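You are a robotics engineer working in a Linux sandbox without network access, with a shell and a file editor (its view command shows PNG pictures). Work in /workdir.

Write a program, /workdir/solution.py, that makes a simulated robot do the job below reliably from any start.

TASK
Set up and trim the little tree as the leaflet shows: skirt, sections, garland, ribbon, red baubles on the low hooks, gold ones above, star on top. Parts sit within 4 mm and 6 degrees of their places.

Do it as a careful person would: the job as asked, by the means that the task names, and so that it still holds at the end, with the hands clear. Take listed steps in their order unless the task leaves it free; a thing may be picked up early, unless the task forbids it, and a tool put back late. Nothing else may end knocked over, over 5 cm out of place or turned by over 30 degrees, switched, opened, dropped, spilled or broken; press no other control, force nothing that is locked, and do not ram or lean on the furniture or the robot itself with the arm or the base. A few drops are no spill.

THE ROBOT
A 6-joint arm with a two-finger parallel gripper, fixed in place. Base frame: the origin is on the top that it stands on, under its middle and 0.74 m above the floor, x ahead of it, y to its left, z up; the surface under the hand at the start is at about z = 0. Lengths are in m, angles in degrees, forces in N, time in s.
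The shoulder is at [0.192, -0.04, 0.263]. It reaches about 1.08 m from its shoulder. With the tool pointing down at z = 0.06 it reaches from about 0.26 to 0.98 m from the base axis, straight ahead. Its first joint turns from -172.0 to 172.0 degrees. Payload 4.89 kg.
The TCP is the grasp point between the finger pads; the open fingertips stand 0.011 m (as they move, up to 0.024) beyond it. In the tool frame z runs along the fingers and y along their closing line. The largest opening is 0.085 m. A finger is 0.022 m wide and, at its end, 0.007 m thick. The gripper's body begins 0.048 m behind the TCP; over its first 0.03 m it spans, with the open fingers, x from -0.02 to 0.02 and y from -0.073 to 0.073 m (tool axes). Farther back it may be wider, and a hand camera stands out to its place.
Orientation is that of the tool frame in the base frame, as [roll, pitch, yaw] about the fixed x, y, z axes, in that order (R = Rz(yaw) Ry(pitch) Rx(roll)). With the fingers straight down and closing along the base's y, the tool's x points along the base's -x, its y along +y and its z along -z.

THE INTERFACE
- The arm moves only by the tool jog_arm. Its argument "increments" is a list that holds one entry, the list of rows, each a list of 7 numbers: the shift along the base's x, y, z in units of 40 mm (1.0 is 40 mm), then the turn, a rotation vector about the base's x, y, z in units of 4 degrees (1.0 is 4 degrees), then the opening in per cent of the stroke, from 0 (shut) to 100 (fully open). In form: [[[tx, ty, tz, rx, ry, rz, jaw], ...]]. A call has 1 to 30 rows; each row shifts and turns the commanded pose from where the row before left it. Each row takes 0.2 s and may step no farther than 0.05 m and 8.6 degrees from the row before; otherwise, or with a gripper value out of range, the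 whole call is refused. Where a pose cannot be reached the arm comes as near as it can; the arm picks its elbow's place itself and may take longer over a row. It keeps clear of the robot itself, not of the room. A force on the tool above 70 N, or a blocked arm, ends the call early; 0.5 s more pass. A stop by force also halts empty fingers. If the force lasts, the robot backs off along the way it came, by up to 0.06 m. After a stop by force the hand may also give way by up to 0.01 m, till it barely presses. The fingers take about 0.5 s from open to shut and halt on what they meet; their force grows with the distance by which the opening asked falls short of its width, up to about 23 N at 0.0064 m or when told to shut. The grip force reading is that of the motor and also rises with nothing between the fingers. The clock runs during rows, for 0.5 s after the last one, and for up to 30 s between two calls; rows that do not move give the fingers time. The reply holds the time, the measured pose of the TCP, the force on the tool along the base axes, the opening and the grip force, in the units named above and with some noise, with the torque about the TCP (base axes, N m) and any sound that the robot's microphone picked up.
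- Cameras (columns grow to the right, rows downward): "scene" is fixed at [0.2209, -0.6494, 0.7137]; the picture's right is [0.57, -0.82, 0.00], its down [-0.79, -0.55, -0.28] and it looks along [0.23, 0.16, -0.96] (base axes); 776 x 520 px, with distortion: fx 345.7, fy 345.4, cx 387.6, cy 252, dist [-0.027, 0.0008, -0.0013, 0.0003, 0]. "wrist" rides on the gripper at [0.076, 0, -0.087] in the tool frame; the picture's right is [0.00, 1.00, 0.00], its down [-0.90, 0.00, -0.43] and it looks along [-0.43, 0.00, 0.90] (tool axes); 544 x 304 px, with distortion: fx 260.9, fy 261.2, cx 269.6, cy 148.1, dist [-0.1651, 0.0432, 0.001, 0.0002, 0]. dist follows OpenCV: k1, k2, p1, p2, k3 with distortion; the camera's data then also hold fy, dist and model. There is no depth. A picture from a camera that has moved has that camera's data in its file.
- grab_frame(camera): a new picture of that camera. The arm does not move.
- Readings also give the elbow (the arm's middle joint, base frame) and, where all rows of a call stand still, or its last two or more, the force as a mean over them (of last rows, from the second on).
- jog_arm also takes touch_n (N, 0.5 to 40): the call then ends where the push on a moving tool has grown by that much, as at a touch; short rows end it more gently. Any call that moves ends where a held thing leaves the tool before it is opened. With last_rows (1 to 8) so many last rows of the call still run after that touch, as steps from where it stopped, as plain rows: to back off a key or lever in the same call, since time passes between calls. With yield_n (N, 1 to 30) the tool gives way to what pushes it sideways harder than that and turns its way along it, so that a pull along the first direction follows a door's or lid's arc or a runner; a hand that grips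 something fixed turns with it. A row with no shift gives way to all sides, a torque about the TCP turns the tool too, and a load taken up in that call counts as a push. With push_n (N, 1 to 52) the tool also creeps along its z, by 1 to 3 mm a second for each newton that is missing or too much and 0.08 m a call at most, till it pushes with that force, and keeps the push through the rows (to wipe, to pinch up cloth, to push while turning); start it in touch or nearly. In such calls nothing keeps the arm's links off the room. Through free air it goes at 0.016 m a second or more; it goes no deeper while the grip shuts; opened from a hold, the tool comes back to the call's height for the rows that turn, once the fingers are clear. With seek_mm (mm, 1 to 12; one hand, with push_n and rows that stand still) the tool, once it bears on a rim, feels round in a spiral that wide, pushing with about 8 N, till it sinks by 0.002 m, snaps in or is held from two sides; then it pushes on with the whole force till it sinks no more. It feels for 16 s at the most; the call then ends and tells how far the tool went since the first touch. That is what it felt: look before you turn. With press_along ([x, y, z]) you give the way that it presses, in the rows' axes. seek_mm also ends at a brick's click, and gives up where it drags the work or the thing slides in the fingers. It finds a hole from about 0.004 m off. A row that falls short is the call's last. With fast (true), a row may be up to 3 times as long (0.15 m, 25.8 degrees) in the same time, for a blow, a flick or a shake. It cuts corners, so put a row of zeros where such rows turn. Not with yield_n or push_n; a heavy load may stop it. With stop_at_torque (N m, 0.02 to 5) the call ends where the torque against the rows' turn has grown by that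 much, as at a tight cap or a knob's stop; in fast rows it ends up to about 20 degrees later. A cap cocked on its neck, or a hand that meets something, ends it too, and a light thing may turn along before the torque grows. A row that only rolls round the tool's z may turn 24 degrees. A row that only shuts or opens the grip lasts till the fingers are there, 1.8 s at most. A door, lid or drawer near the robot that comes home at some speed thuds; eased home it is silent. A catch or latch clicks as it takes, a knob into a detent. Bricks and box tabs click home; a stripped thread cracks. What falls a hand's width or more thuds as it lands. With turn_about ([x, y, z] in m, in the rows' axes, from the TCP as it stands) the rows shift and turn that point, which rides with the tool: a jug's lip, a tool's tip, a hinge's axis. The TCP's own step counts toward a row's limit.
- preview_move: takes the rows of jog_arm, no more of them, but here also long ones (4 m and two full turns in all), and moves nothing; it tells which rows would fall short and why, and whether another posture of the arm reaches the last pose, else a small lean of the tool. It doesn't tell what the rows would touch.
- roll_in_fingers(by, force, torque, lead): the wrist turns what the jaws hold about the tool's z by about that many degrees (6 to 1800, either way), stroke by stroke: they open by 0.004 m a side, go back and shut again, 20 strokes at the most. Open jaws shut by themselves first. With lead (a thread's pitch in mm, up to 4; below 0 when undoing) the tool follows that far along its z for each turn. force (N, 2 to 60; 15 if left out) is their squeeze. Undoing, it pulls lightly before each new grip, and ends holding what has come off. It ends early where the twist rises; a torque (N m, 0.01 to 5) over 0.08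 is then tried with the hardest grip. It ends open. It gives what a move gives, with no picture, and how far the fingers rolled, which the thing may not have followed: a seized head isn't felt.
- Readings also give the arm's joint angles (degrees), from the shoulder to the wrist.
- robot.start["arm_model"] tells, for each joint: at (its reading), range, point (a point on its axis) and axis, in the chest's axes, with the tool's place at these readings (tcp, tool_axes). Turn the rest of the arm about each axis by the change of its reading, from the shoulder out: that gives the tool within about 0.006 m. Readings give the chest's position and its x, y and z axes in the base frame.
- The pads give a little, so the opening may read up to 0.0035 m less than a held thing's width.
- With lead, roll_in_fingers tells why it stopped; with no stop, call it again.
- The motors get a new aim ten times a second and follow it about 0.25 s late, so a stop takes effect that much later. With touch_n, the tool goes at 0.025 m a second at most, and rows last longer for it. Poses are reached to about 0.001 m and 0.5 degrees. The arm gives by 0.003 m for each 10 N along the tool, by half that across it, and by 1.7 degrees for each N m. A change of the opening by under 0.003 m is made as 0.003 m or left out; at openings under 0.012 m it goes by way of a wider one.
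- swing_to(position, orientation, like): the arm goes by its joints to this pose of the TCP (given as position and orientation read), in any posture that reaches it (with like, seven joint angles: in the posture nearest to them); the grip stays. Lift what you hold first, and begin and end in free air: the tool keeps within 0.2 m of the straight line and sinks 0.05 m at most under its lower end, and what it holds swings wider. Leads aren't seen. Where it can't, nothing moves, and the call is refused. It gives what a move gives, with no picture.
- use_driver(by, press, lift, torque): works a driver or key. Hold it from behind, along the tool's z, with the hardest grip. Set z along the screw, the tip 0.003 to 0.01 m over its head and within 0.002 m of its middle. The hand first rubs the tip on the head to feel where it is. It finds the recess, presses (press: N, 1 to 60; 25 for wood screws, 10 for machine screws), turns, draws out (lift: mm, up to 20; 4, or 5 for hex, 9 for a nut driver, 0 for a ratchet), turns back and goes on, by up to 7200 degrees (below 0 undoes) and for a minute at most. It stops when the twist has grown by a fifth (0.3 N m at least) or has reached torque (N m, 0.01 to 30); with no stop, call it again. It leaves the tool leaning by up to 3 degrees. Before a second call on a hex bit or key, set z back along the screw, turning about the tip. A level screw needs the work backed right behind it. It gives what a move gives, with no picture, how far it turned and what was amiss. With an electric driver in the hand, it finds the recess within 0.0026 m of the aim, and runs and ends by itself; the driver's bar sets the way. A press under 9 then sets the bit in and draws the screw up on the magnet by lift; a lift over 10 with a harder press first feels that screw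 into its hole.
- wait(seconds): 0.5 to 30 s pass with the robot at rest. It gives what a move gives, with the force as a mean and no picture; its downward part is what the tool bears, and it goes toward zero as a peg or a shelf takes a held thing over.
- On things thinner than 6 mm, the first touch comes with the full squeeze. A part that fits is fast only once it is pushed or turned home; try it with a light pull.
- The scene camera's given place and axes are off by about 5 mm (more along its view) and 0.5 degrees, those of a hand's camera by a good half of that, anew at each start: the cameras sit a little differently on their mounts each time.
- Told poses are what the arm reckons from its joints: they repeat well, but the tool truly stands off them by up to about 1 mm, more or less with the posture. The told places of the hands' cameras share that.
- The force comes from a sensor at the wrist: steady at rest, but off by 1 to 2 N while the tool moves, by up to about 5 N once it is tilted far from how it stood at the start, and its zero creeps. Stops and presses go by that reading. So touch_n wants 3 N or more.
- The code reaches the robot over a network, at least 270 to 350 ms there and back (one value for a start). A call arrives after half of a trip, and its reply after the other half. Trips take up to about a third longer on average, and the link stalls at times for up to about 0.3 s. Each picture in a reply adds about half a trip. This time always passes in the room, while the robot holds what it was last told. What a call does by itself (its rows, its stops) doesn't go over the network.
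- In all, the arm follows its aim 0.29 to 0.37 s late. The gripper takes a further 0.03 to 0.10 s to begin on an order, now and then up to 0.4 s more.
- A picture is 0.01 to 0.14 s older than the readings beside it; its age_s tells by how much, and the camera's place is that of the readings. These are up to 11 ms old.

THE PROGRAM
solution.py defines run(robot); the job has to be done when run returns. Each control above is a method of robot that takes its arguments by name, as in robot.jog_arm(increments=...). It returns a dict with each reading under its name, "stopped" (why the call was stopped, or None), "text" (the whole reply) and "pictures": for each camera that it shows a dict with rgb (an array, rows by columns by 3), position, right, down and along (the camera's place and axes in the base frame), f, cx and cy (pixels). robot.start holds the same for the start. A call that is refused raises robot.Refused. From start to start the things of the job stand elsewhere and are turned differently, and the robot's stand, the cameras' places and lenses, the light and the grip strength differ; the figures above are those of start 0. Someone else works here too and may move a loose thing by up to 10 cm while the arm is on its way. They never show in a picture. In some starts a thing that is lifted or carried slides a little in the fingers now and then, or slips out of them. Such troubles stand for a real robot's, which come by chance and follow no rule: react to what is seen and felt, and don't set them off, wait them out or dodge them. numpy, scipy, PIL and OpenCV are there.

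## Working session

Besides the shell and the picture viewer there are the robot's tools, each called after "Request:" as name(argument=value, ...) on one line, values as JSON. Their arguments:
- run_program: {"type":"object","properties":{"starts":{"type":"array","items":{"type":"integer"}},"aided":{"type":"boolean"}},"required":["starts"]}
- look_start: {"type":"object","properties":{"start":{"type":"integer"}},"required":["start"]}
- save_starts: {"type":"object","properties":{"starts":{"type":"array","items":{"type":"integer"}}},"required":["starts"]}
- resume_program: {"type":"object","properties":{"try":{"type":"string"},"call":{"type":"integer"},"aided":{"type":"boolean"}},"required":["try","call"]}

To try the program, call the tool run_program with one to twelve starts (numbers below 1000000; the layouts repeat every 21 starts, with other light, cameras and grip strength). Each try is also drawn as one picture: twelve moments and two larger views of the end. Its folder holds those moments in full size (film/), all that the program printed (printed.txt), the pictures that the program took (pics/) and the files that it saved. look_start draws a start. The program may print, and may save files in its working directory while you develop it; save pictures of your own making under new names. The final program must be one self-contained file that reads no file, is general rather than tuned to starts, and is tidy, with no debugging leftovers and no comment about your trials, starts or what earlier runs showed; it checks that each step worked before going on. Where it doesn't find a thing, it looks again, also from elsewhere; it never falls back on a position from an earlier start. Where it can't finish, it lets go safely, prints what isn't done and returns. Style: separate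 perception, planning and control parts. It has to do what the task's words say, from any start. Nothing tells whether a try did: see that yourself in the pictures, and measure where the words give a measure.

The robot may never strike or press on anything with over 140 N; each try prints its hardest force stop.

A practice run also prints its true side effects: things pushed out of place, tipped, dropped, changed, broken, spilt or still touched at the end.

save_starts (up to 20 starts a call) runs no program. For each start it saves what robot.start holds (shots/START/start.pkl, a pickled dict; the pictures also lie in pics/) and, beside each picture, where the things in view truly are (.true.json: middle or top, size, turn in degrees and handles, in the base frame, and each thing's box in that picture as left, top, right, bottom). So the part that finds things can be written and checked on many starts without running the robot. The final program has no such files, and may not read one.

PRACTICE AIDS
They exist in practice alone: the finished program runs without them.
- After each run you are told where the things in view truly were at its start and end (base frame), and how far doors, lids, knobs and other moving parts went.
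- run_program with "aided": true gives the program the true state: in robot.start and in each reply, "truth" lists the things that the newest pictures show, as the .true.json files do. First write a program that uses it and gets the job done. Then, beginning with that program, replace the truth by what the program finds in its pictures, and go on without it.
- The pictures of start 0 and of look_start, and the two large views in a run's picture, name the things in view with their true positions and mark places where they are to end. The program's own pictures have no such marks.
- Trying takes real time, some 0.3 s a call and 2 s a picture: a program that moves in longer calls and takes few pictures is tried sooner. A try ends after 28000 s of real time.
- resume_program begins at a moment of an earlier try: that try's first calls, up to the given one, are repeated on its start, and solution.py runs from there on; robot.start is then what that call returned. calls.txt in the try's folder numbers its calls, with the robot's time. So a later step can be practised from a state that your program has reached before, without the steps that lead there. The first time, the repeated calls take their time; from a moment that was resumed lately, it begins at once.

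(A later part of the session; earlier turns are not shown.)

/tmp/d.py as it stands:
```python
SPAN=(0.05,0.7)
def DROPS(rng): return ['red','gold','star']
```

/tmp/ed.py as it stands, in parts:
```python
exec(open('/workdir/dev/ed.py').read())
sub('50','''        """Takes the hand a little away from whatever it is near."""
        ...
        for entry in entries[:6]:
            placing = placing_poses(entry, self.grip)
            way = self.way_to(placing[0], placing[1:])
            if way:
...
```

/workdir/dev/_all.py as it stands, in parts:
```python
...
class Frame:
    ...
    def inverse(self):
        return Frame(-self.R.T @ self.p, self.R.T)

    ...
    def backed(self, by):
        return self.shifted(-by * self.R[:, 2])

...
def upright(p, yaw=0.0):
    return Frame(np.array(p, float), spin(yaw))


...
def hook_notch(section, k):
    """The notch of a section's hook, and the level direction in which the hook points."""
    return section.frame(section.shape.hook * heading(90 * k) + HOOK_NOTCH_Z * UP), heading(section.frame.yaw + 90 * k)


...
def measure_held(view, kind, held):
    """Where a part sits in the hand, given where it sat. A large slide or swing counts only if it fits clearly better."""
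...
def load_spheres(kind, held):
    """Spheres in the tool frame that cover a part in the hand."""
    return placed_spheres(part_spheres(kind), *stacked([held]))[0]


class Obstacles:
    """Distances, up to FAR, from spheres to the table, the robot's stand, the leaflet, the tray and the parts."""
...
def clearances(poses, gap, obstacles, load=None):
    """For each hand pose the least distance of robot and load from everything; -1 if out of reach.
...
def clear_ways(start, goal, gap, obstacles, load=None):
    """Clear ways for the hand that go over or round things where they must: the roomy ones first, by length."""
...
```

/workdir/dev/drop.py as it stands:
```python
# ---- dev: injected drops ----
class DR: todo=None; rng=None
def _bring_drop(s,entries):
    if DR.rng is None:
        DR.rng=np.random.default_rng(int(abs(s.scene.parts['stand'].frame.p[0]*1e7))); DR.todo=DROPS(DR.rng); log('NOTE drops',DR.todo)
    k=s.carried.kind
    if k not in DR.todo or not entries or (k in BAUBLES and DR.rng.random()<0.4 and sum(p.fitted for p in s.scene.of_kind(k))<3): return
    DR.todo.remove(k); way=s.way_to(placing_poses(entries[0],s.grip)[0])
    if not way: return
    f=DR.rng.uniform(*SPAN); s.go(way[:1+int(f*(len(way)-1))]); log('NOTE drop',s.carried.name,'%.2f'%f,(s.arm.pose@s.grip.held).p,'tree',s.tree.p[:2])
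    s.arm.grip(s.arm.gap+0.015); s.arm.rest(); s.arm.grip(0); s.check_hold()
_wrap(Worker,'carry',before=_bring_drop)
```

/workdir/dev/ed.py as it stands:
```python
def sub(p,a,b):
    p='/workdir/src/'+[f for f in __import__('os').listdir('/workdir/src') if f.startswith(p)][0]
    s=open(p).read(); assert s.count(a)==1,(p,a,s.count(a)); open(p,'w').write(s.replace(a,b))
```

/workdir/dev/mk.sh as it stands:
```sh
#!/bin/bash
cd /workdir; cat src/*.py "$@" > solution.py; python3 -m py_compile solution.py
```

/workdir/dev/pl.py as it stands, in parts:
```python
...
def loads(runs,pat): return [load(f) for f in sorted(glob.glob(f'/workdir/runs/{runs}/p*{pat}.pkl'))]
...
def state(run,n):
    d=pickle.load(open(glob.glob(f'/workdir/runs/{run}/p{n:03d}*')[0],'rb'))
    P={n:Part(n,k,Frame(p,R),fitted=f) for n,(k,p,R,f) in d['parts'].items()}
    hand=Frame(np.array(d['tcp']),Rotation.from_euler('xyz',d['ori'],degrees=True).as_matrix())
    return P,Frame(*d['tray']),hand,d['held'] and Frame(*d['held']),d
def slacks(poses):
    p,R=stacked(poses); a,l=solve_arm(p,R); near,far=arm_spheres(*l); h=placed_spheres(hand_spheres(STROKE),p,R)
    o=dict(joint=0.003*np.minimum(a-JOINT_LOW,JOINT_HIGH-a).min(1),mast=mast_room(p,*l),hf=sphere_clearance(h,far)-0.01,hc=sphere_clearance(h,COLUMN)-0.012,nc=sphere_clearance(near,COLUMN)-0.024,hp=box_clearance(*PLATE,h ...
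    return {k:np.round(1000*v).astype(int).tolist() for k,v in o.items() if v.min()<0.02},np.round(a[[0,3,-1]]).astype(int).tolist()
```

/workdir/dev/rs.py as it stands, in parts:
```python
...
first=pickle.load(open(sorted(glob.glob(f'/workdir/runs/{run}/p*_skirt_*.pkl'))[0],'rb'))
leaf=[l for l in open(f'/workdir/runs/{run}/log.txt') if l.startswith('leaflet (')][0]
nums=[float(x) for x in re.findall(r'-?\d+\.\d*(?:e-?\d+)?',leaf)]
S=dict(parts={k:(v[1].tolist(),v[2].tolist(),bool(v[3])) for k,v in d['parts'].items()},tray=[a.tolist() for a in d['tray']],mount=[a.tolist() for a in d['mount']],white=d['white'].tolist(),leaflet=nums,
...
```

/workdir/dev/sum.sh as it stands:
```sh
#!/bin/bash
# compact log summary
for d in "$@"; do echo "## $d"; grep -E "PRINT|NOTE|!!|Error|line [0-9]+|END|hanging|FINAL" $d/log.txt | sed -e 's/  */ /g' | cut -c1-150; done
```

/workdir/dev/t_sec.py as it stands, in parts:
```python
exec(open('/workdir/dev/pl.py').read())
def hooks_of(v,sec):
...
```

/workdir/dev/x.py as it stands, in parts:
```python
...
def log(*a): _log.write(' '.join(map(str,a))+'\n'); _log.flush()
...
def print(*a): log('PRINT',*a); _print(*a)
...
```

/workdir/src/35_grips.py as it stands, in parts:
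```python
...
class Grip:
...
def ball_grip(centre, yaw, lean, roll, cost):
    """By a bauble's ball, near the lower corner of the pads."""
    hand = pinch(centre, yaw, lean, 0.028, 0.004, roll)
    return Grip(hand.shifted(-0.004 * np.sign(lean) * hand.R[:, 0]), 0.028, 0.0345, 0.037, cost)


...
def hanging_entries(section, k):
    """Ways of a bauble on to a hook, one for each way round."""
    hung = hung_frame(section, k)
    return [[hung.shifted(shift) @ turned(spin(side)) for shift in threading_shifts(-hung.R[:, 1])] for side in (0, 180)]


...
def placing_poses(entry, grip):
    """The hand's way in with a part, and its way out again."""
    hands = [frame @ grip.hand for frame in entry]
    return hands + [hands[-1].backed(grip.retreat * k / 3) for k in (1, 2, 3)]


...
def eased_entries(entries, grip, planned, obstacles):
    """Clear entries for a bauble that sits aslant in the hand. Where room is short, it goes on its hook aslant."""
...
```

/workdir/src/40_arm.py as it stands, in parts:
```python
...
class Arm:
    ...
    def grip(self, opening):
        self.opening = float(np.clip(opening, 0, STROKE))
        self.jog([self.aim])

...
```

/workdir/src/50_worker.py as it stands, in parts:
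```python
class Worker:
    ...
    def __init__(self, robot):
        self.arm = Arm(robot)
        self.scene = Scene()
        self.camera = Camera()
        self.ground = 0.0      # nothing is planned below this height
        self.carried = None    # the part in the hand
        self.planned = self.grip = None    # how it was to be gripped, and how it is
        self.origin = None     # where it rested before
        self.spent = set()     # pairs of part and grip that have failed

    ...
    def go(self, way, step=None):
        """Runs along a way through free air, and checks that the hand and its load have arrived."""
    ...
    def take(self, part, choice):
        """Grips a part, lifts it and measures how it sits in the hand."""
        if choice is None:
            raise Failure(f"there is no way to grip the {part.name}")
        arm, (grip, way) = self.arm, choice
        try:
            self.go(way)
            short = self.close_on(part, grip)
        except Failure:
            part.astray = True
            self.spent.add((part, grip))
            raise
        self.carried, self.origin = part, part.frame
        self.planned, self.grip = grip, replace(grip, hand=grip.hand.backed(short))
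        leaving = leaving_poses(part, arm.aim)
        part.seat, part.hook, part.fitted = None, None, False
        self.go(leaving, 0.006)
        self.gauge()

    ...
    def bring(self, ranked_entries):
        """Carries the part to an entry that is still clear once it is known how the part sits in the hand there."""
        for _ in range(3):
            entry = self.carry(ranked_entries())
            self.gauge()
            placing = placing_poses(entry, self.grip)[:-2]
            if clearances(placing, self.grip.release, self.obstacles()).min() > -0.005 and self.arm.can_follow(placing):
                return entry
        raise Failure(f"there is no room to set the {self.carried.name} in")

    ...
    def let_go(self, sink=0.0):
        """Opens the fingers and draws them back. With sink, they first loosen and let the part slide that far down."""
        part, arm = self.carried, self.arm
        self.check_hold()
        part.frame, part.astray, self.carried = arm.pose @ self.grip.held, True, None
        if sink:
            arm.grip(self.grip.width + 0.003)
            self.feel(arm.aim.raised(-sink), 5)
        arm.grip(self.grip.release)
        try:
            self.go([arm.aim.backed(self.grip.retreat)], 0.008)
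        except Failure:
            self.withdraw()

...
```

```bash
cd /workdir && dev/sum.sh runs/042* | uniq -c | cut -c6- | grep -v "NOTE lean"; grep -n -A75 "red bauble 3 slipped" runs/042_start94/log.txt | grep -v "jog\|shut" | cut -c1-170
```

```text
 1 ## runs/042_start94
 1 NOTE drops ['red', 'gold', 'star']
 1 NOTE slip at [ 0.4503 -0.3416 0.2464] from [ 0.415 -0.3045 0. ]
 1 PRINT Trouble: the middle section slipped out of the fingers.
 1 NOTE drop red bauble 3 0.59 [ 0.15 -0.3394 0.4465] tree [ 0.2897 -0.5177]
 1 NOTE slip at [ 0.1499 -0.3388 0.4805] from [ 0.2434 -0.2635 0.0052]
 1 PRINT Trouble: the red bauble 3 slipped out of the fingers.
 1 NOTE shift red bauble 3
 4 PRINT Trouble: there is no way to carry the red bauble 3.
 1 NOTE drop gold bauble 1 0.11 [ 0.2179 -0.3285 0.0509] tree [ 0.2897 -0.5177]
 1 NOTE slip at [ 0.2196 -0.3278 0.084 ] from [ 0.2 -0.3585 0.005 ]
 1 PRINT Trouble: the gold bauble 1 slipped out of the fingers.
 1 NOTE shift gold bauble 1
 1 NOTE drop star 0.47 [ 0.2752 -0.3142 0.2118] tree [ 0.2897 -0.5177]
 1 NOTE slip at [ 0.2705 -0.3318 0.2441] from [ 0.2177 -0.1712 0.01 ]
 1 PRINT Trouble: the star slipped out of the fingers.
 1 PRINT The tree is set up and trimmed.
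 1 FINAL bauble tilts [1, 0, 2, 1, 0, 1, 1, 1]
 1 END t 1846.9 cpu 279
 1 ## runs/042_start95
 1 NOTE drops ['red', 'gold', 'star']
 1 NOTE slip at [ 0.2305 -0.6082 0.1078] from [ 0.1959 -0.6465 -0. ]
 1 PRINT Trouble: the garland slipped out of the fingers.
 1 NOTE drop red bauble 2 0.20 [ 0.2165 -0.4002 0.0879] tree [ 0.3662 -0.514 ]
 1 NOTE slip at [ 0.2206 -0.402 0.1206] from [ 0.2415 -0.4004 0.005 ]
 1 PRINT Trouble: the red bauble 2 slipped out of the fingers.
 1 NOTE drop gold bauble 2 0.58 [ 0.2283 -0.6821 0.1166] tree [ 0.3662 -0.514 ]
 1 NOTE slip at [ 0.2346 -0.6772 0.1497] from [ 0.1959 -0.4031 0.005 ]
 1 PRINT Trouble: the gold bauble 2 slipped out of the fingers.
 1 NOTE shift gold bauble 2
 1 NOTE drop star 0.53 [ 0.2822 -0.3873 0.2046] tree [ 0.3662 -0.514 ]
 1 NOTE slip at [ 0.2771 -0.3923 0.2369] from [ 0.2083 -0.2603 0.01 ]
 1 PRINT Trouble: the star slipped out of the fingers.
 1 PRINT The tree is set up and trimmed.
 1 FINAL bauble tilts [1, 1, 1, 1, 1, 1, 1, 0]
 1 END t 1406.2 cpu 172
206:PRINT Trouble: the red bauble 3 slipped out of the fingers.
208-  # p066_red_build_check_tree t 591.7 hand [ 0.437 -0.518  0.21 ] [-0. 25. -0.]
209-  # p067_red_build_check_tree t 601.4 hand [ 0.143 -0.518  0.211] [180.  25.  -0.]
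210-     fix tree OK 0.36/240 [ 0.2897 -0.5183 -0.0001] yaw -1.8 tilt 0.0  
211-== red t 601.4 cpu 81
212-  # p068_red_locate_sight t 607.3 hand [ 0.141 -0.356  0.106] [-120.   20.    0.]
213-  # p069_red_locate_sight t 617.1 hand [ 0.164 -0.326  0.104] [45. 20. -0.]
214-  # p070_red_locate_sight t 622.4 hand [ 0.148 -0.336  0.107] [120.  10.  -0.]
215-     fix ball OK 0.94/120 [ 0.1209 -0.3467 -0.0004] yaw 0.0 tilt 0.0 err 12 3 15 tilt 0/95 
216-  # p071_red_locate_sight t 629.4 hand [ 0.135 -0.333  0.106] [45. 20.  0.]
217-  # p072_red_locate_sight t 639.1 hand [ 0.111 -0.363  0.104] [-120.   20.    0.]
218-  # p073_red_locate_sight t 650.6 hand [ 0.14  -0.352  0.105] [-15.  20.   0.]
219-     fix ball OK 0.92/120 [ 0.1208 -0.3469 -0.0006] yaw 0.0 tilt 0.0 err 12 3 14 tilt 0/95 
220-     fix loop OK 0.39/75 [ 0.1342 -0.3422  0.0146] yaw -36.4 tilt 94.6 err -1 -1 -1 tilt 95/95 
221-  # p074_red_hang_measure_hooks t 659.6 hand [ 0.194 -0.404  0.191] [130.  15.   0.]
222-     fix large OK 0.49/52 [ 0.2894 -0.5183  0.0698] yaw 129.9 tilt 0.0 err -3 -2 -1 y-0 tilt 0/0 
223-  # p075_red_locate_sight t 663.2 hand [ 0.252 -0.296  0.153] [135. -20.  -0.]
224-     fix tray OK 0.54/143 [ 0.2206 -0.2642 -0.    ] yaw 91.9 tilt 0.0  
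225-   grip red bauble 4 [-105.   33.   -0.] world [-13.  33.  -0.]
226-  # p076_red_take_close_on t 672.6 hand [ 0.273 -0.225  0.076] [-13.  33.   0.]
227-     fix red OK 0.62/65 [ 0.2421 -0.2176  0.0049] yaw 92.1 tilt 0.3 err -2 -2 -1 y0 tilt 0/0 
231-  # p077_red_take_gauge t 683.0 hand [ 0.263 -0.223  0.067] [-13.  33.  -0.]
232-     fix red OK 0.63/54 [ 0.2526 -0.222   0.035 ] yaw 93.6 tilt 4.0 err -2 -1 -1 y2 tilt 4/5 change [-0.9  2.9  0.8] [2.4 2.8 1.5]
233-  # p078_red_bring_gauge t 696.3 hand [ 0.188 -0.393  0.073] [115.  31.   4.]
234-     fix red OK 0.42/44 [ 0.1907 -0.4004  0.0406] yaw -141.1 tilt 3.6 err -0 -3 -1 y1 tilt 4/3 change [-0.5 -1.3 -0.3] [-0.6  3.5 -1.1]
235-  # p079_red_hang_check_bauble t 708.0 hand [ 0.188 -0.397  0.186] [130.  20.   0.]
236-     hung 0.85 [ 0.9  0.1 -0.4] lat -1.4 err -1 -3 -2 y-1 tilt 1/2
237-     fix red OK 0.85/65 [ 0.2115 -0.4271  0.0211] yaw -141.5 tilt 1.4 err -1 -3 -2 y-1 tilt 1/2 
238-     lean -1.5 err -1 -2 -2 y1 tilt 0/2
239-== red t 708.0 cpu 90
240-  # p080_red_hang_measure_hooks t 714.5 hand [ 0.13  -0.65   0.157] [ 40. -45.  -0.]
241-     fix large OK 0.52/68 [ 0.2892 -0.5178  0.0695] yaw 130.4 tilt 0.0 err -3 -2 -1 y0 tilt 0/0 
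242-   grip red bauble 3 None
243-NOTE shift red bauble 3
244-   grip red bauble 3 None
245-   grip red bauble 3 None
246-   grip red bauble 3 [ 89. -49. -97.] world [-120.    0.   -0.]
247-  # p081_red_take_close_on t 749.9 hand [ 0.121 -0.348  0.078] [-120.    0.    0.]
248-     fix red OK 0.81/65 [ 0.1343 -0.3418  0.0138] yaw -36.5 tilt 94.6 err -1 -1 -1 y2 tilt 95/95 
252-  # p082_red_take_gauge t 760.3 hand [ 0.122 -0.346  0.067] [-120.   -0.   -0.]
253-     fix red OK 0.76/48 [ 0.1342 -0.3407  0.0468] yaw -13.3 tilt 94.7 err -1 0 -3 y12 tilt 95/93 change [ 1.4 -1.3  0.3] [-2.2  0.5 -3.5]
254-  # p083_red_bring_gauge t 772.8 hand [ 0.414 -0.305  0.066] [43. -2.  2.]
255-     fix red OK 0.70/46 [ 0.399  -0.3069  0.0457] yaw 123.3 tilt 93.6 err -2 -3 -3 y9 tilt 94/92 change [ 0.6 -1.5 -1.8] [-0.6 -0.8  0. ]
257-== red t 785.4 cpu 117
258-  # p084_red_locate_sight t 787.9 hand [ 0.429 -0.292  0.102] [42. 20.  0.]
259-  # p085_red_locate_sight t 791.8 hand [ 0.434 -0.311  0.102] [-18.  20.  -0.]
260-  # p086_red_locate_sight t 797.3 hand [ 0.411 -0.286  0.102] [102.  20.   0.]
261-     fix ball OK 0.88/120 [ 0.4161 -0.3044 -0.0005] yaw 0.0 tilt 0.0 err -15 -2 14 tilt 0/95 
262-     fix loop OK 0.44/75 [ 0.4018 -0.3054  0.015 ] yaw 139.0 tilt 95.7 err -1 -2 -1 tilt 96/95 
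263-  # p087_red_hang_measure_hooks t 807.6 hand [ 0.131 -0.652  0.157] [ 40. -45.  -0.]
264-     fix large OK 0.50/68 [ 0.289  -0.5178  0.0692] yaw 130.4 tilt 0.0 err -3 -2 -1 y0 tilt 0/0 
265-   grip red bauble 3 [131.  50. -45.] world [152. -33.  10.]
266-  # p088_red_take_close_on t 821.1 hand [ 0.448 -0.309  0.069] [152. -32.   9.]
267-     fix red OK 0.79/59 [ 0.4021 -0.3049  0.0142] yaw 140.9 tilt 95.8 err -1 -1 -2 y10 tilt 96/95 
271-  # p089_red_take_gauge t 832.9 hand [ 0.437 -0.308  0.06 ] [153. -33.  10.]
272-     fix red OK 0.76/40 [ 0.4147 -0.3087  0.0422] yaw 142.1 tilt 97.1 err -1 -2 -4 y36 tilt 97/92 change [ 0.9 -0.3 -0.3] [1.8 1.1 0.9]
273-PRINT Trouble: there is no way to carry the red bauble 3.
276-  # p090_red_build_check_tree t 854.8 hand [ 0.436 -0.518  0.21 ] [-0. 25. -0.]
277-  # p091_red_build_check_tree t 864.5 hand [ 0.144 -0.518  0.21 ] [-180.   25.    0.]
278-     fix tree OK 0.37/240 [ 0.2897 -0.5182 -0.0001] yaw -1.8 tilt 0.0  
279-== red t 864.5 cpu 126
280-  # p092_red_locate_sight t 870.7 hand [ 0.396 -0.304  0.102] [-180.   20.    0.]
281-  # p093_red_locate_sight t 874.8 hand [ 0.407 -0.287  0.102] [120.  20.  -0.]
```

```bash
cd /workdir && grep -n -A95 "p093_red_locate" runs/042_start94/log.txt | grep  "grip\|gauge\|PRINT\|change" | cut -c1-170; grep -n leaflet runs/042_start94/log.txt; cat dev/lib.py | head -30; cat > /tmp/a.py <<'E'
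exec(open('/workdir/dev/pl.py').read())
import re
run='042_start94'
l=[x for x in open(f'/workdir/runs/{run}/log.txt') if x.startswith('leaflet')][0]; n=[float(x) for x in re.findall(r'-?\d+\.\d*',l)]; leaf=upright(n[:3],n[3])
P,tray,hand,held,d=state(run,89)
part=P['red 3']; ob=Obstacles([p for p in P.values() if p is not part],tray,leaf)
v=loads(run,'089*')[0]; fix=measure_held(v,'red',held)
planned=Grip(held.inverse(),0.028,0.0345,0.037,0); grip=replace(planned,hand=fix.frame.inverse())
for k in range(4): print(k,hook_notch(P['large'],k))
for g in (planned,grip):
  for k in (1,):
    ents=hanging_entries(P['large'],k)
    print([np.round(1000*clearances(placing_poses(e,g),g.release,ob)) for e in ents])
    for e in ents: print(slacks(placing_poses(e,g)))
    es=eased_entries(ents,g,planned,ob); print(len(es))
    for e in es:
        pl=placing_poses(e,g); t=time.time(); w=next(clear_ways(hand,pl[0],0.028,ob,load_spheres('red',g.held)),None); print(np.round(1000*clearances(pl,g.release,ob)),w and len(w),time.time()-t)
E
python3 /tmp/a.py
```

```text
287-   grip red bauble 3 [126.  47. -46.] world [152. -33.  10.]
293-  # p097_red_take_gauge t 923.9 hand [ 0.439 -0.307  0.061] [153. -32.  10.]
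294-     fix red OK 0.85/36 [ 0.4169 -0.3087  0.0421] yaw 123.4 tilt 94.8 err -0 -1 -2 y5 tilt 95/94 change [ 1.1 -0.6 -0.3] [0.2 0.5 0. ]
295-PRINT Trouble: there is no way to carry the red bauble 3.
297-     jog {'touch_n': 5} t 935.0 [0.4251, -0.3042, 0.0315] left [ -0.4   0.2 -31.5] F [-1.2, 1.7, 1.2] gap 0.028 stopped in row 23: the force on the tool changed by as
309-   grip red bauble 3 [120.  42. -54.] world [145. -33.  10.]
315-  # p105_red_take_gauge t 1012.9 hand [ 0.438 -0.311  0.06 ] [145. -33.  10.]
316-     fix red OK 0.90/29 [ 0.4166 -0.3125  0.042 ] yaw 127.2 tilt 95.4 err -1 -2 -3 y1 tilt 95/95 change [ 0.6 -1.4  0.4] [ 0.3  0.3 -0.8]
317-PRINT Trouble: there is no way to carry the red bauble 3.
319-     jog {'touch_n': 5} t 1024.3 [0.4239, -0.3053, 0.0306] left [  0.2   0.4 -30.6] F [-1.8, 2.3, 1.6] gap 0.0276 stopped in row 24: the force on the tool changed by 
331-   grip red bauble 3 [125.  47. -48.] world [152. -33.  10.]
337-  # p113_red_take_gauge t 1105.4 hand [ 0.438 -0.308  0.06 ] [152. -33.  10.]
338-     fix red OK 0.86/34 [ 0.4159 -0.3105  0.0421] yaw 129.5 tilt 95.2 err -0 -1 -2 y4 tilt 95/94 change [ 0.8 -1.2 -0. ] [-0.5  0.7 -0.7]
339-PRINT Trouble: there is no way to carry the red bauble 3.
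341-     jog {'touch_n': 5} t 1116.7 [0.425, -0.3047, 0.0312] left [ -0.3   0.  -31.2] F [-0.8, 1.4, 1.2] gap 0.0276 stopped in row 24: the force on the tool changed by a
353-   grip red bauble 3 [126.  47. -48.] world [152. -33.  10.]
359-  # p121_red_take_gauge t 1196.2 hand [ 0.439 -0.309  0.06 ] [152. -32.  10.]
360-     fix red OK 0.85/32 [ 0.4168 -0.3114  0.0419] yaw 135.4 tilt 94.9 err -1 -1 -3 y0 tilt 95/94 change [ 1.  -0.7 -0.6] [-0.3  0.2 -1.8]
361-  # p122_red_bring_gauge t 1207.1 hand [ 0.186 -0.633  0.06 ] [-104.   47.  -48.]
362-     fix red OK 0.81/30 [ 0.1736 -0.6153  0.0398] yaw 129.3 tilt 2.3 err -3 2 -0 y1 tilt 2/0 change [1.3 0.4 0.4] [-2.  -0.4  0.9]
372-   grip gold bauble 2 [-90.  41.  -0.] world [ 2. 41. -0.]
16:leaflet (array([ 0.0888, -0.8373,  0.    ]), -4.0)
import glob
_src=''.join(open(f).read() for f in sorted(glob.glob('/workdir/src/*.py')))
exec(compile(_src,'/workdir/dev/_all.py','exec'))
open('/workdir/dev/_all.py','w').write(_src)
np.set_printoptions(precision=4,suppress=True,linewidth=200)
import json,pickle
from scipy import optimize
def truth_parts(T):
    P={}; n={'red':0,'gold':0}
    for t in T:
        nm=t['name']
        if 'holder' in nm: continue
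        k=[k for k in ('stand','skirt','large','middle','small','garland','ribbon','star','red','gold') if k in nm.split()][0]
        c=np.array(t['centre']); kind=k
        z={'large':0.0465,'middle':0.0435,'small':0.0495,'garland':0.005}.get(k,t['size'][2]/2)
        if k in n: n[k]+=1; k=k+' '+str(n[k])
        P[k]=Part(k,kind,upright(c-z*UP,t['yaw']))
    return P
def layout(i):
    T=json.load(open(f'/workdir/shots/{i}/pics/000_scene.true.json'))['things']
    P=truth_parts(T); s=P['star'].frame
    tray=upright(s.p-s.R@TRAY_STAR,s.yaw)
    P={k:v for k,v in P.items() if v.kind not in BAUBLES}
    for kind in BAUBLES:
        for j,seat in enumerate(POCKETS[4*(kind=='gold'):][:4]):
            nm=f'{kind} {j+1}'; P[nm]=Part(nm,kind,tray@upright(seat))
    return P,tray
0 (array([ 0.2112, -0.4265,  0.0734]), array([-0.6482,  0.7615,  0.    ]))
1 (array([ 0.1976, -0.5956,  0.0734]), array([-0.7615, -0.6482,  0.    ]))
2 (array([ 0.3668, -0.6092,  0.0734]), array([ 0.6482, -0.7615,  0.    ]))
3 (array([ 0.3804, -0.4401,  0.0734]), array([0.7615, 0.6482, 0.    ]))
[array([    2.,    -7.,   -16.,   -16., -1000., -1000., -1000.]), array([10., -1., -0.,  2.,  4.,  1.,  9.])]
({'mast': [51, 46, 43, 44, 25, 5, -14], 'ap': [27, 19, 12, 12, -8, -27, -36]}, [[-113, 56, 125, 218, 35, -17], [-111, 60, 126, 226, 36, -14], [-119, 54, 136, 220, 32, -25]])
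({'joint': [31, 33, 35, 35, 36, 37, 10]}, [[-80, 72, 39, 52, 120, -167], [-78, 71, 43, 55, 118, -165], [-76, 83, 13, 37, 116, -164]])
4
[10. -1. -0.  2.  4.  1.  9.] 84 0.8402485847473145
[10. -1. -0.  2.  4.  1.  9.] 84 0.8395755290985107
[10. -1. -0.  2.  4.  1.  9.] 84 0.8070085048675537
[10. -1. -0.  2.  4.  1.  9.] 84 0.8260543346405029
[array([   -1.,    -9.,   -15.,   -18., -1000., -1000., -1000.]), array([   12.,     1.,     3.,    -0.,     4.,     4., -1000.])]
({'mast': [48, 44, 41, 41, 22, 2, -17], 'ap': [22, 15, 8, 8, -13, -34, -48]}, [[-113, 57, 125, 223, 35, -15], [-111, 61, 126, 230, 37, -13], [-119, 56, 136, 226, 32, -23]])
({}, [[-80, 74, 35, 49, 119, -167], [-79, 73, 39, 52, 117, -166], [-77, -9223372036854775808, -9223372036854775808, -9223372036854775808, 115, -165]])
0<string>:64: RuntimeWarning: invalid value encountered in cast
```

```bash
cd /workdir && cat > /tmp/e.py <<'E'
exec(open('/workdir/dev/ed.py').read())
sub('50',"placing = placing_poses(entry, self.grip)[:-2]\n","placing = placing_poses(entry, self.grip)\n")
sub('50',"self.planned, self.grip = grip, replace(grip, hand=grip.hand.backed(short))","self.planned, self.grip = grip, replace(grip, hand=grip.hand.backed(short), retreat=grip.retreat / 2)")
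sub('50',"self.planned = self.grip = None    # how it was to be gripped, and how it is","self.planned = self.grip = None    # how it was to be gripped, and how it is; then half the retreat will do")
sub('50',"self.go([arm.aim.backed(self.grip.retreat)], 0.008)","self.go([arm.aim.backed(self.planned.retreat)], 0.008)")
sub('35',"0.028, 0.0345, 0.037, cost)","0.028, 0.0345, 0.037, cost, retreat=0.045)")
E
python3 /tmp/e.py; dev/mk.sh dev/x.py /tmp/d.py dev/drop.py
```

```text
(no output)
```

Request:
run_program(starts=[96,97,98,99,100,101,102,103], aided=true)

```text
start 96: the program ran to its end; ended at 1808 s after 760 calls; force stops 0; side effects: none; picture: runs/043_start96/film.png
truly, at the start (base frame, m): little tree stand middle [0.313, -0.509, 0.047], turned 87.0 degrees; mini red bauble middle [0.115, -0.379, 0.034], turned 62.0 degrees; mini red bauble middle [0.136, -0.338, 0.034], turned 62.0 degrees; large tree section middle [0.317, -0.91, 0.047], turned 84.0 degrees; mini red bauble middle [0.158, -0.297, 0.034], turned 62.0 degrees; mini red bauble middle [0.179, -0.257, 0.034], turned 62.0 degrees; small tree section middle [0.458, -0.045, 0.05], turned 72.0 degrees; mini gold bauble middle [0.074, -0.357, 0.034], turned 62.0 degrees; mini gold bauble middle [0.096, -0.317, 0.034], turned 62.0 degrees; wired bead garland middle [0.214, -0.654, 0.005], turned 93.0 degrees; mini gold bauble middle [0.117, -0.276, 0.034], turned 62.0 degrees; mini gold bauble middle [0.138, -0.235, 0.034], turned 62.0 degrees; middle tree section middle [0.381, -0.318, 0.044], turned 89.0 degrees; wired ribbon hoop middle [0.27, -0.029, 0.009], turned 69.0 degrees; star topper middle [0.182, -0.202, 0.049], turned 62.0 degrees; little tree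 skirt middle [0.438, -0.666, 0.022], turned 89.0 degrees
truly, at the end (base frame, m): mini red bauble middle [0.21, -0.571, 0.051], turned -62.0 degrees; large tree section middle [0.313, -0.509, 0.117], turned 121.0 degrees; mini red bauble middle [0.25, -0.404, 0.051], turned -149.0 degrees; mini red bauble middle [0.375, -0.612, 0.051], turned -154.0 degrees; small tree section middle [0.312, -0.508, 0.262], turned 71.0 degrees; mini gold bauble middle [0.262, -0.428, 0.016], turned 73.0 degrees; mini gold bauble middle [0.396, -0.461, 0.125], turned 120.0 degrees; wired bead garland middle [0.313, -0.509, 0.109], turned -58.0 degrees; mini gold bauble middle [0.265, -0.426, 0.125], turned -151.0 degrees; mini gold bauble middle [0.36, -0.591, 0.125], turned 30.0 degrees; middle tree section middle [0.313, -0.509, 0.188], turned 120.0 degrees; wired ribbon hoop middle [0.313, -0.508, 0.184], turned -65.0 degrees; star topper middle [0.182, -0.202, 0.049], turned 62.0 degrees; little tree skirt middle [0.313, -0.508, 0.023], turned 83.0 degrees
Trouble: the large section slipped out of the fingers.
Trouble: the red bauble 4 slipped out of the fingers.
Trouble: the gold bauble 1 slipped out of the fingers.
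Trouble: there is no way to grip the gold bauble 1.
Trouble: there is no way to grip the gold bauble 1.
Trouble: there is no way to grip the gold bauble 1.
Trouble: there is no way to grip the gold bauble 1.
Trouble: there is no way to grip the gold bauble 1.
Trouble: there is no way to grip the gold bauble 1.
Trouble: there is no way to grip the gold bauble 1.
Trouble: there is no way to grip the gold bauble 1.
Trouble: there is no way to grip the gold bauble 1.
Trouble: there is no way to grip the gold bauble 1.
Trouble: there is no way to grip the gold bauble 1.
Trouble: there is no way to grip the gold bauble 1.
Giving up: the same step keeps failing.
Not in place: gold bauble 1, star.

start 97: the program ran to its end; ended at 1492 s after 676 calls; force stops 0; side effects: none; picture: runs/043_start97/film.png
truly, at the start (base frame, m): little tree stand middle [0.281, -0.496, 0.047], turned 66.0 degrees; mini red bauble middle [0.196, -0.348, 0.034], turned 72.0 degrees; mini red bauble middle [0.21, -0.304, 0.034], turned 72.0 degrees; large tree section middle [0.37, -0.919, 0.047], turned 87.0 degrees; mini red bauble middle [0.224, -0.26, 0.034], turned 72.0 degrees; mini red bauble middle [0.238, -0.216, 0.034], turned 72.0 degrees; small tree section middle [0.459, -0.058, 0.05], turned 104.0 degrees; mini gold bauble middle [0.152, -0.334, 0.034], turned 72.0 degrees; mini gold bauble middle [0.166, -0.29, 0.034], turned 72.0 degrees; wired bead garland middle [0.23, -0.681, 0.005], turned 81.0 degrees; mini gold bauble middle [0.18, -0.246, 0.034], turned 72.0 degrees; mini gold bauble middle [0.194, -0.202, 0.034], turned 72.0 degrees; middle tree section middle [0.431, -0.29, 0.044], turned 90.0 degrees; wired ribbon hoop middle [0.202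, -0.036, 0.009], turned 65.0 degrees; star topper middle [0.231, -0.161, 0.049], turned 72.0 degrees; little tree skirt middle [0.435, -0.675, 0.022], turned 90.0 degrees
truly, at the end (base frame, m): mini red bauble middle [0.17, -0.457, 0.051], turned -110.0 degrees; mini red bauble middle [0.241, -0.611, 0.051], turned -20.0 degrees; large tree section middle [0.282, -0.497, 0.117], turned 70.0 degrees; mini red bauble middle [0.395, -0.538, 0.051], turned 84.0 degrees; mini red bauble middle [0.322, -0.384, 0.051], turned 160.0 degrees; small tree section middle [0.281, -0.497, 0.262], turned 109.0 degrees; mini gold bauble middle [0.14, -0.436, 0.021], turned -68.0 degrees; mini gold bauble middle [0.314, -0.407, 0.125], turned 160.0 degrees; wired bead garland middle [0.28, -0.495, 0.11], turned -120.0 degrees; mini gold bauble middle [0.371, -0.529, 0.125], turned 71.0 degrees; mini gold bauble middle [0.249, -0.586, 0.125], turned -18.0 degrees; middle tree section middle [0.281, -0.497, 0.188], turned 70.0 degrees; wired ribbon hoop middle [0.281, -0.497, 0.184], turned 92.0 degrees; star topper middle [0.229, -0.159, 0.049], turned 71.0 degrees; little tree skirt middle [0.281, -0.496, 0.023], turned 88.0 degrees
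Trouble: the red bauble 3 has shifted in the fingers.
Trouble: the gold bauble 1 slipped out of the fingers.
Trouble: there is no way to grip the gold bauble 1.
Trouble: there is no way to grip the gold bauble 1.
Trouble: there is no way to grip the gold bauble 1.
Trouble: there is no way to grip the gold bauble 1.
Trouble: there is no way to grip the gold bauble 1.
Trouble: there is no way to grip the gold bauble 1.
Trouble: there is no way to grip the gold bauble 1.
Trouble: there is no way to grip the gold bauble 1.
Trouble: there is no way to grip the gold bauble 1.
Trouble: there is no way to grip the gold bauble 1.
Trouble: there is no way to grip the gold bauble 1.
Trouble: there is no way to grip the gold bauble 1.
Giving up: the same step keeps failing.
Not in place: gold bauble 1, star.

start 98: the program ran to its end; ended at 1148 s after 509 calls; force stops 0; side effects: none; picture: runs/043_start98/film.png
truly, at the start (base frame, m): little tree stand middle [0.287, -0.516, 0.047], turned 98.0 degrees; mini red bauble middle [0.261, -0.399, 0.034], turned 88.0 degrees; mini red bauble middle [0.262, -0.353, 0.034], turned 88.0 degrees; large tree section middle [0.341, -0.907, 0.047], turned 96.0 degrees; mini red bauble middle [0.264, -0.307, 0.034], turned 88.0 degrees; mini red bauble middle [0.265, -0.261, 0.034], turned 88.0 degrees; small tree section middle [0.46, -0.06, 0.05], turned 82.0 degrees; mini gold bauble middle [0.216, -0.352, 0.034], turned 88.0 degrees; wired bead garland middle [0.223, -0.665, 0.005], turned 86.0 degrees; mini gold bauble middle [0.218, -0.306, 0.034], turned 88.0 degrees; mini gold bauble middle [0.219, -0.26, 0.034], turned 88.0 degrees; middle tree section middle [0.425, -0.285, 0.044], turned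 90.0 degrees; wired ribbon hoop middle [0.253, -0.069, 0.009], turned 72.0 degrees; star topper middle [0.244, -0.211, 0.049], turned 88.0 degrees; little tree skirt middle [0.453, -0.66, 0.022], turned 91.0 degrees; bauble holder middle [0.241, -0.307, 0.014], turned 88.0 degrees
truly, at the end (base frame, m): mini red bauble middle [0.366, -0.607, 0.051], turned 41.0 degrees; large tree section middle [0.287, -0.516, 0.117], turned 131.0 degrees; mini red bauble middle [0.378, -0.437, 0.051], turned -50.0 degrees; mini red bauble middle [0.207, -0.425, 0.051], turned -139.0 degrees; small tree section middle [0.287, -0.515, 0.262], turned 75.0 degrees; mini gold bauble middle [0.225, -0.399, 0.029], turned 96.0 degrees; mini gold bauble middle [0.216, -0.351, 0.034], turned 88.0 degrees; wired bead garland middle [0.285, -0.517, 0.11], turned 113.0 degrees; mini gold bauble middle [-0.137, -0.342, 0.01], turned 3.0 degrees; mini gold bauble middle [0.219, -0.259, 0.034], turned 88.0 degrees; middle tree section middle [0.287, -0.515, 0.188], turned 131.0 degrees; wired ribbon hoop middle [0.287, -0.515, 0.184], turned 53.0 degrees; star topper middle [0.244, -0.211, 0.049], turned 88.0 degrees; little tree skirt middle [0.287, -0.516, 0.023], turned 97.0 degrees
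Trouble: the red bauble 3 slipped out of the fingers.
Trouble: the gold bauble 3 slipped out of the fingers.
Trouble: there is no place to look from.
Trouble: there is no place to look from.
Trouble: there is no place to look from.
Trouble: there is no place to look from.
Trouble: there is no place to look from.
Trouble: there is no place to look from.
Trouble: there is no place to look from.
Trouble: there is no place to look from.
Trouble: there is no place to look from.
Trouble: there is no place to look from.
Trouble: there is no place to look from.
Trouble: there is no place to look from.
Trouble: there is no place to look from.
Trouble: there is no place to look from.
Trouble: there is no place to look from.
Giving up: the same step keeps failing.
Not in place: gold bauble 1, gold bauble 2, gold bauble 3, gold bauble 4, star.

start 99: the program ran to its end; ended at 1827 s after 896 calls; force stops 0; side effects: none; picture: runs/043_start99/film.png
truly, at the start (base frame, m): little tree stand middle [0.375, -0.48, 0.047], turned 76.0 degrees; mini red bauble middle [0.197, -0.37, 0.034], turned 80.0 degrees; mini red bauble middle [0.204, -0.325, 0.034], turned 80.0 degrees; large tree section middle [0.301, -0.915, 0.047], turned 104.0 degrees; mini red bauble middle [0.212, -0.28, 0.034], turned 80.0 degrees; mini red bauble middle [0.22, -0.234, 0.034], turned 80.0 degrees; small tree section middle [0.471, -0.056, 0.05], turned 84.0 degrees; mini gold bauble middle [0.151, -0.363, 0.034], turned 80.0 degrees; mini gold bauble middle [0.159, -0.317, 0.034], turned 80.0 degrees; wired bead garland middle [0.204, -0.639, 0.005], turned 74.0 degrees; mini gold bauble middle [0.167, -0.272, 0.034], turned 80.0 degrees; mini gold bauble middle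 [0.174, -0.227, 0.034], turned 80.0 degrees; middle tree section middle [0.414, -0.275, 0.044], turned 94.0 degrees; wired ribbon hoop middle [0.26, -0.06, 0.009], turned 125.0 degrees; star topper middle [0.205, -0.181, 0.049], turned 80.0 degrees; little tree skirt middle [0.402, -0.654, 0.022], turned 88.0 degrees
truly, at the end (base frame, m): mini red bauble middle [0.422, -0.592, 0.051], turned 23.0 degrees; mini red bauble middle [0.264, -0.527, 0.051], turned -67.0 degrees; large tree section middle [0.375, -0.48, 0.117], turned 113.0 degrees; mini red bauble middle [0.328, -0.369, 0.051], turned -157.0 degrees; mini red bauble middle [0.486, -0.433, 0.051], turned -66.0 degrees; small tree section middle [0.375, -0.48, 0.262], turned 90.0 degrees; mini gold bauble middle [0.339, -0.392, 0.125], turned -158.0 degrees; mini gold bauble middle [0.287, -0.516, 0.125], turned -72.0 degrees; wired bead garland middle [0.375, -0.481, 0.109], turned -156.0 degrees; mini gold bauble middle [0.412, -0.568, 0.125], turned 22.0 degrees; mini gold bauble middle [0.464, -0.444, 0.125], turned 112.0 degrees; middle tree section middle [0.375, -0.48, 0.188], turned 112.0 degrees; wired ribbon hoop middle [0.374, -0.48, 0.184], turned -134.0 degrees; star topper middle [0.118, -0.259, 0.011], turned 104.0 degrees; little tree skirt middle [0.374, -0.479, 0.023], turned 88.0 degrees
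Trouble: the red bauble 4 slipped out of the fingers.
Trouble: the red bauble 1 is not in its place.
Trouble: the gold bauble 2 slipped out of the fingers.
Trouble: the star slipped out of the fingers.
Trouble: there is no way to grip the star.
Trouble: there is no way to grip the star.
Trouble: there is no way to grip the star.
Trouble: there is no way to grip the star.
Trouble: there is no way to grip the star.
Trouble: there is no way to grip the star.
Giving up: the same step keeps failing.
Not in place: star.

start 100: the program ran to its end; ended at 3476 s after 1700 calls; force stops 0; side effects: none; picture: runs/043_start100/film.png
truly, at the start (base frame, m): little tree stand middle [0.352, -0.475, 0.047], turned 102.0 degrees; mini red bauble middle [0.265, -0.349, 0.034], turned 107.0 degrees; mini red bauble middle [0.252, -0.305, 0.034], turned 107.0 degrees; large tree section middle [0.392, -0.902, 0.047], turned 95.0 degrees; mini red bauble middle [0.238, -0.261, 0.034], turned 107.0 degrees; mini red bauble middle [0.225, -0.217, 0.034], turned 107.0 degrees; small tree section middle [0.466, -0.041, 0.05], turned 90.0 degrees; mini gold bauble middle [0.221, -0.362, 0.034], turned 107.0 degrees; mini gold bauble middle [0.208, -0.318, 0.034], turned 107.0 degrees; wired bead garland middle [0.22, -0.649, 0.005], turned 87.0 degrees; mini gold bauble middle [0.194, -0.274, 0.034], turned 107.0 degrees; mini gold bauble middle [0.181, -0.23, 0.034], turned 107.0 degrees; middle tree section middle [0.425, -0.285, 0.044], turned 90.0 degrees; wired ribbon hoop middle [0.302, -0.043, 0.009], turned 75.0 degrees; star topper middle [0.189, -0.176, 0.049], turned 107.0 degrees; little tree skirt middle [0.416, -0.661, 0.022], turned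 79.0 degrees
truly, at the end (base frame, m): mini red bauble middle [0.265, -0.349, 0.034], turned 107.0 degrees; mini red bauble middle [0.457, -0.221, 0.011], turned 149.0 degrees; large tree section middle [0.351, -0.475, 0.117], turned 117.0 degrees; mini red bauble middle [0.238, -0.261, 0.034], turned 107.0 degrees; mini red bauble middle [0.225, -0.217, 0.034], turned 107.0 degrees; small tree section middle [0.351, -0.475, 0.262], turned 82.0 degrees; mini gold bauble middle [0.22, -0.363, 0.034], turned 109.0 degrees; mini gold bauble middle [0.208, -0.318, 0.034], turned 107.0 degrees; wired bead garland middle [0.352, -0.475, 0.11], turned 161.0 degrees; mini gold bauble middle [0.194, -0.274, 0.034], turned 107.0 degrees; mini gold bauble middle [0.181, -0.23, 0.034], turned 107.0 degrees; middle tree section middle [0.351, -0.475, 0.188], turned 119.0 degrees; wired ribbon hoop middle [0.352, -0.475, 0.184], turned 72.0 degrees; star topper middle [0.189, -0.176, 0.049], turned 107.0 degrees; little tree skirt middle [0.352, -0.474, 0.023], turned 84.0 degrees
Trouble: the red bauble 2 slipped out of the fingers.
Trouble: the red bauble 2 cannot be made out.
Trouble: the red bauble 2 cannot be made out.
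Trouble: the red bauble 2 cannot be made out.
Trouble: the red bauble 2 cannot be made out.
Trouble: the red bauble 2 cannot be made out.
Trouble: the red bauble 2 cannot be made out.
Trouble: the red bauble 2 cannot be made out.
Trouble: the red bauble 2 cannot be made out.
Trouble: the red bauble 2 cannot be made out.
Trouble: the red bauble 2 cannot be made out.
Trouble: the red bauble 2 cannot be made out.
Trouble: the red bauble 2 cannot be made out.
Trouble: the red bauble 2 cannot be made out.
Trouble: the red bauble 2 cannot be made out.
Trouble: the red bauble 2 cannot be made out.
Giving up: the same step keeps failing.
Not in place: red bauble 1, red bauble 2, red bauble 3, red bauble 4, gold bauble 1, gold bauble 2, gold bauble 3, gold bauble 4, star.

start 101: the program ran to its end; ended at 1732 s after 784 calls; force stops 0; side effects: none; picture: runs/043_start101/film.png
truly, at the start (base frame, m): little tree stand middle [0.375, -0.513, 0.047], turned 95.0 degrees; mini red bauble middle [0.256, -0.428, 0.034], turned 98.0 degrees; mini red bauble middle [0.249, -0.382, 0.034], turned 98.0 degrees; large tree section middle [0.32, -0.886, 0.047], turned 85.0 degrees; mini red bauble middle [0.243, -0.337, 0.034], turned 98.0 degrees; mini red bauble middle [0.237, -0.291, 0.034], turned 98.0 degrees; small tree section middle [0.473, -0.091, 0.05], turned 84.0 degrees; mini gold bauble middle [0.21, -0.434, 0.034], turned 98.0 degrees; mini gold bauble middle [0.204, -0.389, 0.034], turned 98.0 degrees; wired bead garland middle [0.225, -0.576, 0.005], turned 94.0 degrees; mini gold bauble middle [0.198, -0.343, 0.034], turned 98.0 degrees; mini gold bauble middle [0.191, -0.297, 0.034], turned 98.0 degrees; middle tree section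 middle [0.426, -0.321, 0.044], turned 93.0 degrees; wired ribbon hoop middle [0.203, -0.137, 0.009], turned 93.0 degrees; star topper middle [0.207, -0.245, 0.049], turned 98.0 degrees; little tree skirt middle [0.435, -0.675, 0.022], turned 90.0 degrees
truly, at the end (base frame, m): mini red bauble middle [0.298, -0.421, 0.051], turned 41.0 degrees; large tree section middle [0.376, -0.513, 0.117], turned 130.0 degrees; mini red bauble middle [0.468, -0.435, 0.051], turned 131.0 degrees; mini red bauble middle [0.454, -0.605, 0.051], turned 40.0 degrees; small tree section middle [0.375, -0.513, 0.262], turned 80.0 degrees; mini gold bauble middle [0.314, -0.441, 0.125], turned 40.0 degrees; mini gold bauble middle [0.449, -0.453, 0.125], turned 129.0 degrees; wired bead garland middle [0.376, -0.513, 0.11], turned 82.0 degrees; mini gold bauble middle [0.437, -0.587, 0.125], turned 40.0 degrees; mini gold bauble middle [0.302, -0.575, 0.125], turned -51.0 degrees; middle tree section middle [0.375, -0.514, 0.188], turned 130.0 degrees; wired ribbon hoop middle [0.375, -0.515, 0.184], turned 166.0 degrees; star topper middle [0.375, -0.513, 0.333], turned -139.0 degrees; little tree skirt middle [0.374, -0.515, 0.023], turned 86.0 degrees
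Trouble: the garland slipped out of the fingers.
Trouble: the red bauble 2 slipped out of the fingers.
Trouble: the red bauble 2 is not in its place.
Trouble: the gold bauble 2 slipped out of the fingers.
Trouble: the star slipped out of the fingers.
The tree is set up and trimmed.

start 102: the program ran to its end; ended at 1504 s after 705 calls; force stops 0; side effects: none; picture: runs/043_start102/film.png
truly, at the start (base frame, m): little tree stand middle [0.337, -0.492, 0.047], turned 70.0 degrees; mini red bauble middle [0.184, -0.417, 0.034], turned 111.0 degrees; mini red bauble middle [0.167, -0.374, 0.034], turned 111.0 degrees; large tree section middle [0.309, -0.912, 0.047], turned 72.0 degrees; mini red bauble middle [0.15, -0.331, 0.034], turned 111.0 degrees; mini red bauble middle [0.134, -0.289, 0.034], turned 111.0 degrees; small tree section middle [0.467, -0.032, 0.05], turned 88.0 degrees; mini gold bauble middle [0.141, -0.434, 0.034], turned 111.0 degrees; mini gold bauble middle [0.124, -0.391, 0.034], turned 111.0 degrees; wired bead garland middle [0.199, -0.651, 0.005], turned 92.0 degrees; mini gold bauble middle [0.108, -0.348, 0.034], turned 111.0 degrees; mini gold bauble middle [0.091, -0.305, 0.034], turned 111.0 degrees; middle tree section middle [0.376, -0.275, 0.044], turned 95.0 degrees; wired ribbon hoop middle [0.291, -0.001, 0.009], turned 98.0 degrees; star topper middle [0.094, -0.25, 0.049], turned 111.0 degrees; little tree skirt middle [0.413, -0.66, 0.022], turned 91.0 degrees
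truly, at the end (base frame, m): mini red bauble middle [0.217, -0.492, 0.051], turned 90.0 degrees; large tree section middle [0.337, -0.492, 0.117], turned 90.0 degrees; mini red bauble middle [0.337, -0.371, 0.051], turned -180.0 degrees; mini red bauble middle [0.458, -0.491, 0.051], turned 91.0 degrees; small tree section middle [0.338, -0.492, 0.262], turned 84.0 degrees; mini gold bauble middle [0.337, -0.396, 0.125], turned -179.0 degrees; mini gold bauble middle [0.433, -0.49, 0.125], turned 88.0 degrees; wired bead garland middle [0.338, -0.491, 0.109], turned -75.0 degrees; mini gold bauble middle [0.242, -0.493, 0.125], turned -90.0 degrees; middle tree section middle [0.338, -0.492, 0.188], turned 91.0 degrees; wired ribbon hoop middle [0.338, -0.49, 0.184], turned -145.0 degrees; star topper middle [0.338, -0.492, 0.333], turned 1.0 degrees; little tree skirt middle [0.337, -0.493, 0.023], turned 87.0 degrees
Trouble: the red bauble 2 slipped out of the fingers.
Trouble: the gold bauble 2 slipped out of the fingers.
Trouble: the star slipped out of the fingers.
The tree is set up and trimmed.

start 103: the program ran to its end; ended at 1566 s after 719 calls; force stops 0; side effects: none; picture: runs/043_start103/film.png
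truly, at the start (base frame, m): little tree stand middle [0.312, -0.467, 0.047], turned 89.0 degrees; mini red bauble middle [0.218, -0.376, 0.034], turned 92.0 degrees; mini red bauble middle [0.216, -0.33, 0.034], turned 92.0 degrees; large tree section middle [0.353, -0.92, 0.047], turned 110.0 degrees; mini red bauble middle [0.215, -0.284, 0.034], turned 92.0 degrees; mini red bauble middle [0.213, -0.238, 0.034], turned 92.0 degrees; small tree section middle [0.468, -0.058, 0.05], turned 104.0 degrees; mini gold bauble middle [0.172, -0.377, 0.034], turned 92.0 degrees; mini gold bauble middle [0.17, -0.331, 0.034], turned 92.0 degrees; wired bead garland middle [0.213, -0.661, 0.005], turned 92.0 degrees; mini gold bauble middle [0.169, -0.285, 0.034], turned 92.0 degrees; mini gold bauble middle [0.167, -0.239, 0.034], turned 92.0 degrees; middle tree section middle [0.436, -0.281, 0.044], turned 91.0 degrees; wired ribbon hoop middle [0.285, -0.048, 0.009], turned 109.0 degrees; star topper middle [0.189, -0.188, 0.049], turned 92.0 degrees; little tree skirt middle [0.39, -0.661, 0.022], turned 86.0 degrees
truly, at the end (base frame, m): mini red bauble middle [0.272, -0.353, 0.051], turned 20.0 degrees; mini red bauble middle [0.426, -0.427, 0.051], turned 108.0 degrees; large tree section middle [0.312, -0.467, 0.117], turned 109.0 degrees; mini red bauble middle [0.198, -0.507, 0.051], turned 109.0 degrees; small tree section middle [0.311, -0.466, 0.262], turned 102.0 degrees; mini gold bauble middle [0.221, -0.499, 0.125], turned 109.0 degrees; mini gold bauble middle [0.28, -0.377, 0.125], turned -161.0 degrees; wired bead garland middle [0.311, -0.466, 0.11], turned -83.0 degrees; mini gold bauble middle [0.402, -0.435, 0.125], turned 109.0 degrees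; middle tree section middle [0.312, -0.467, 0.188], turned 109.0 degrees; wired ribbon hoop middle [0.313, -0.466, 0.184], turned -96.0 degrees; star topper middle [0.311, -0.466, 0.333], turned -71.0 degrees; little tree skirt middle [0.312, -0.467, 0.023], turned 90.0 degrees
Trouble: the hand met something on its way to the garland.
Trouble: the red bauble 4 slipped out of the fingers.
Trouble: the red bauble 4 slipped out of the fingers.
Trouble: the gold bauble 1 slipped out of the fingers.
The tree is set up and trimmed.
```

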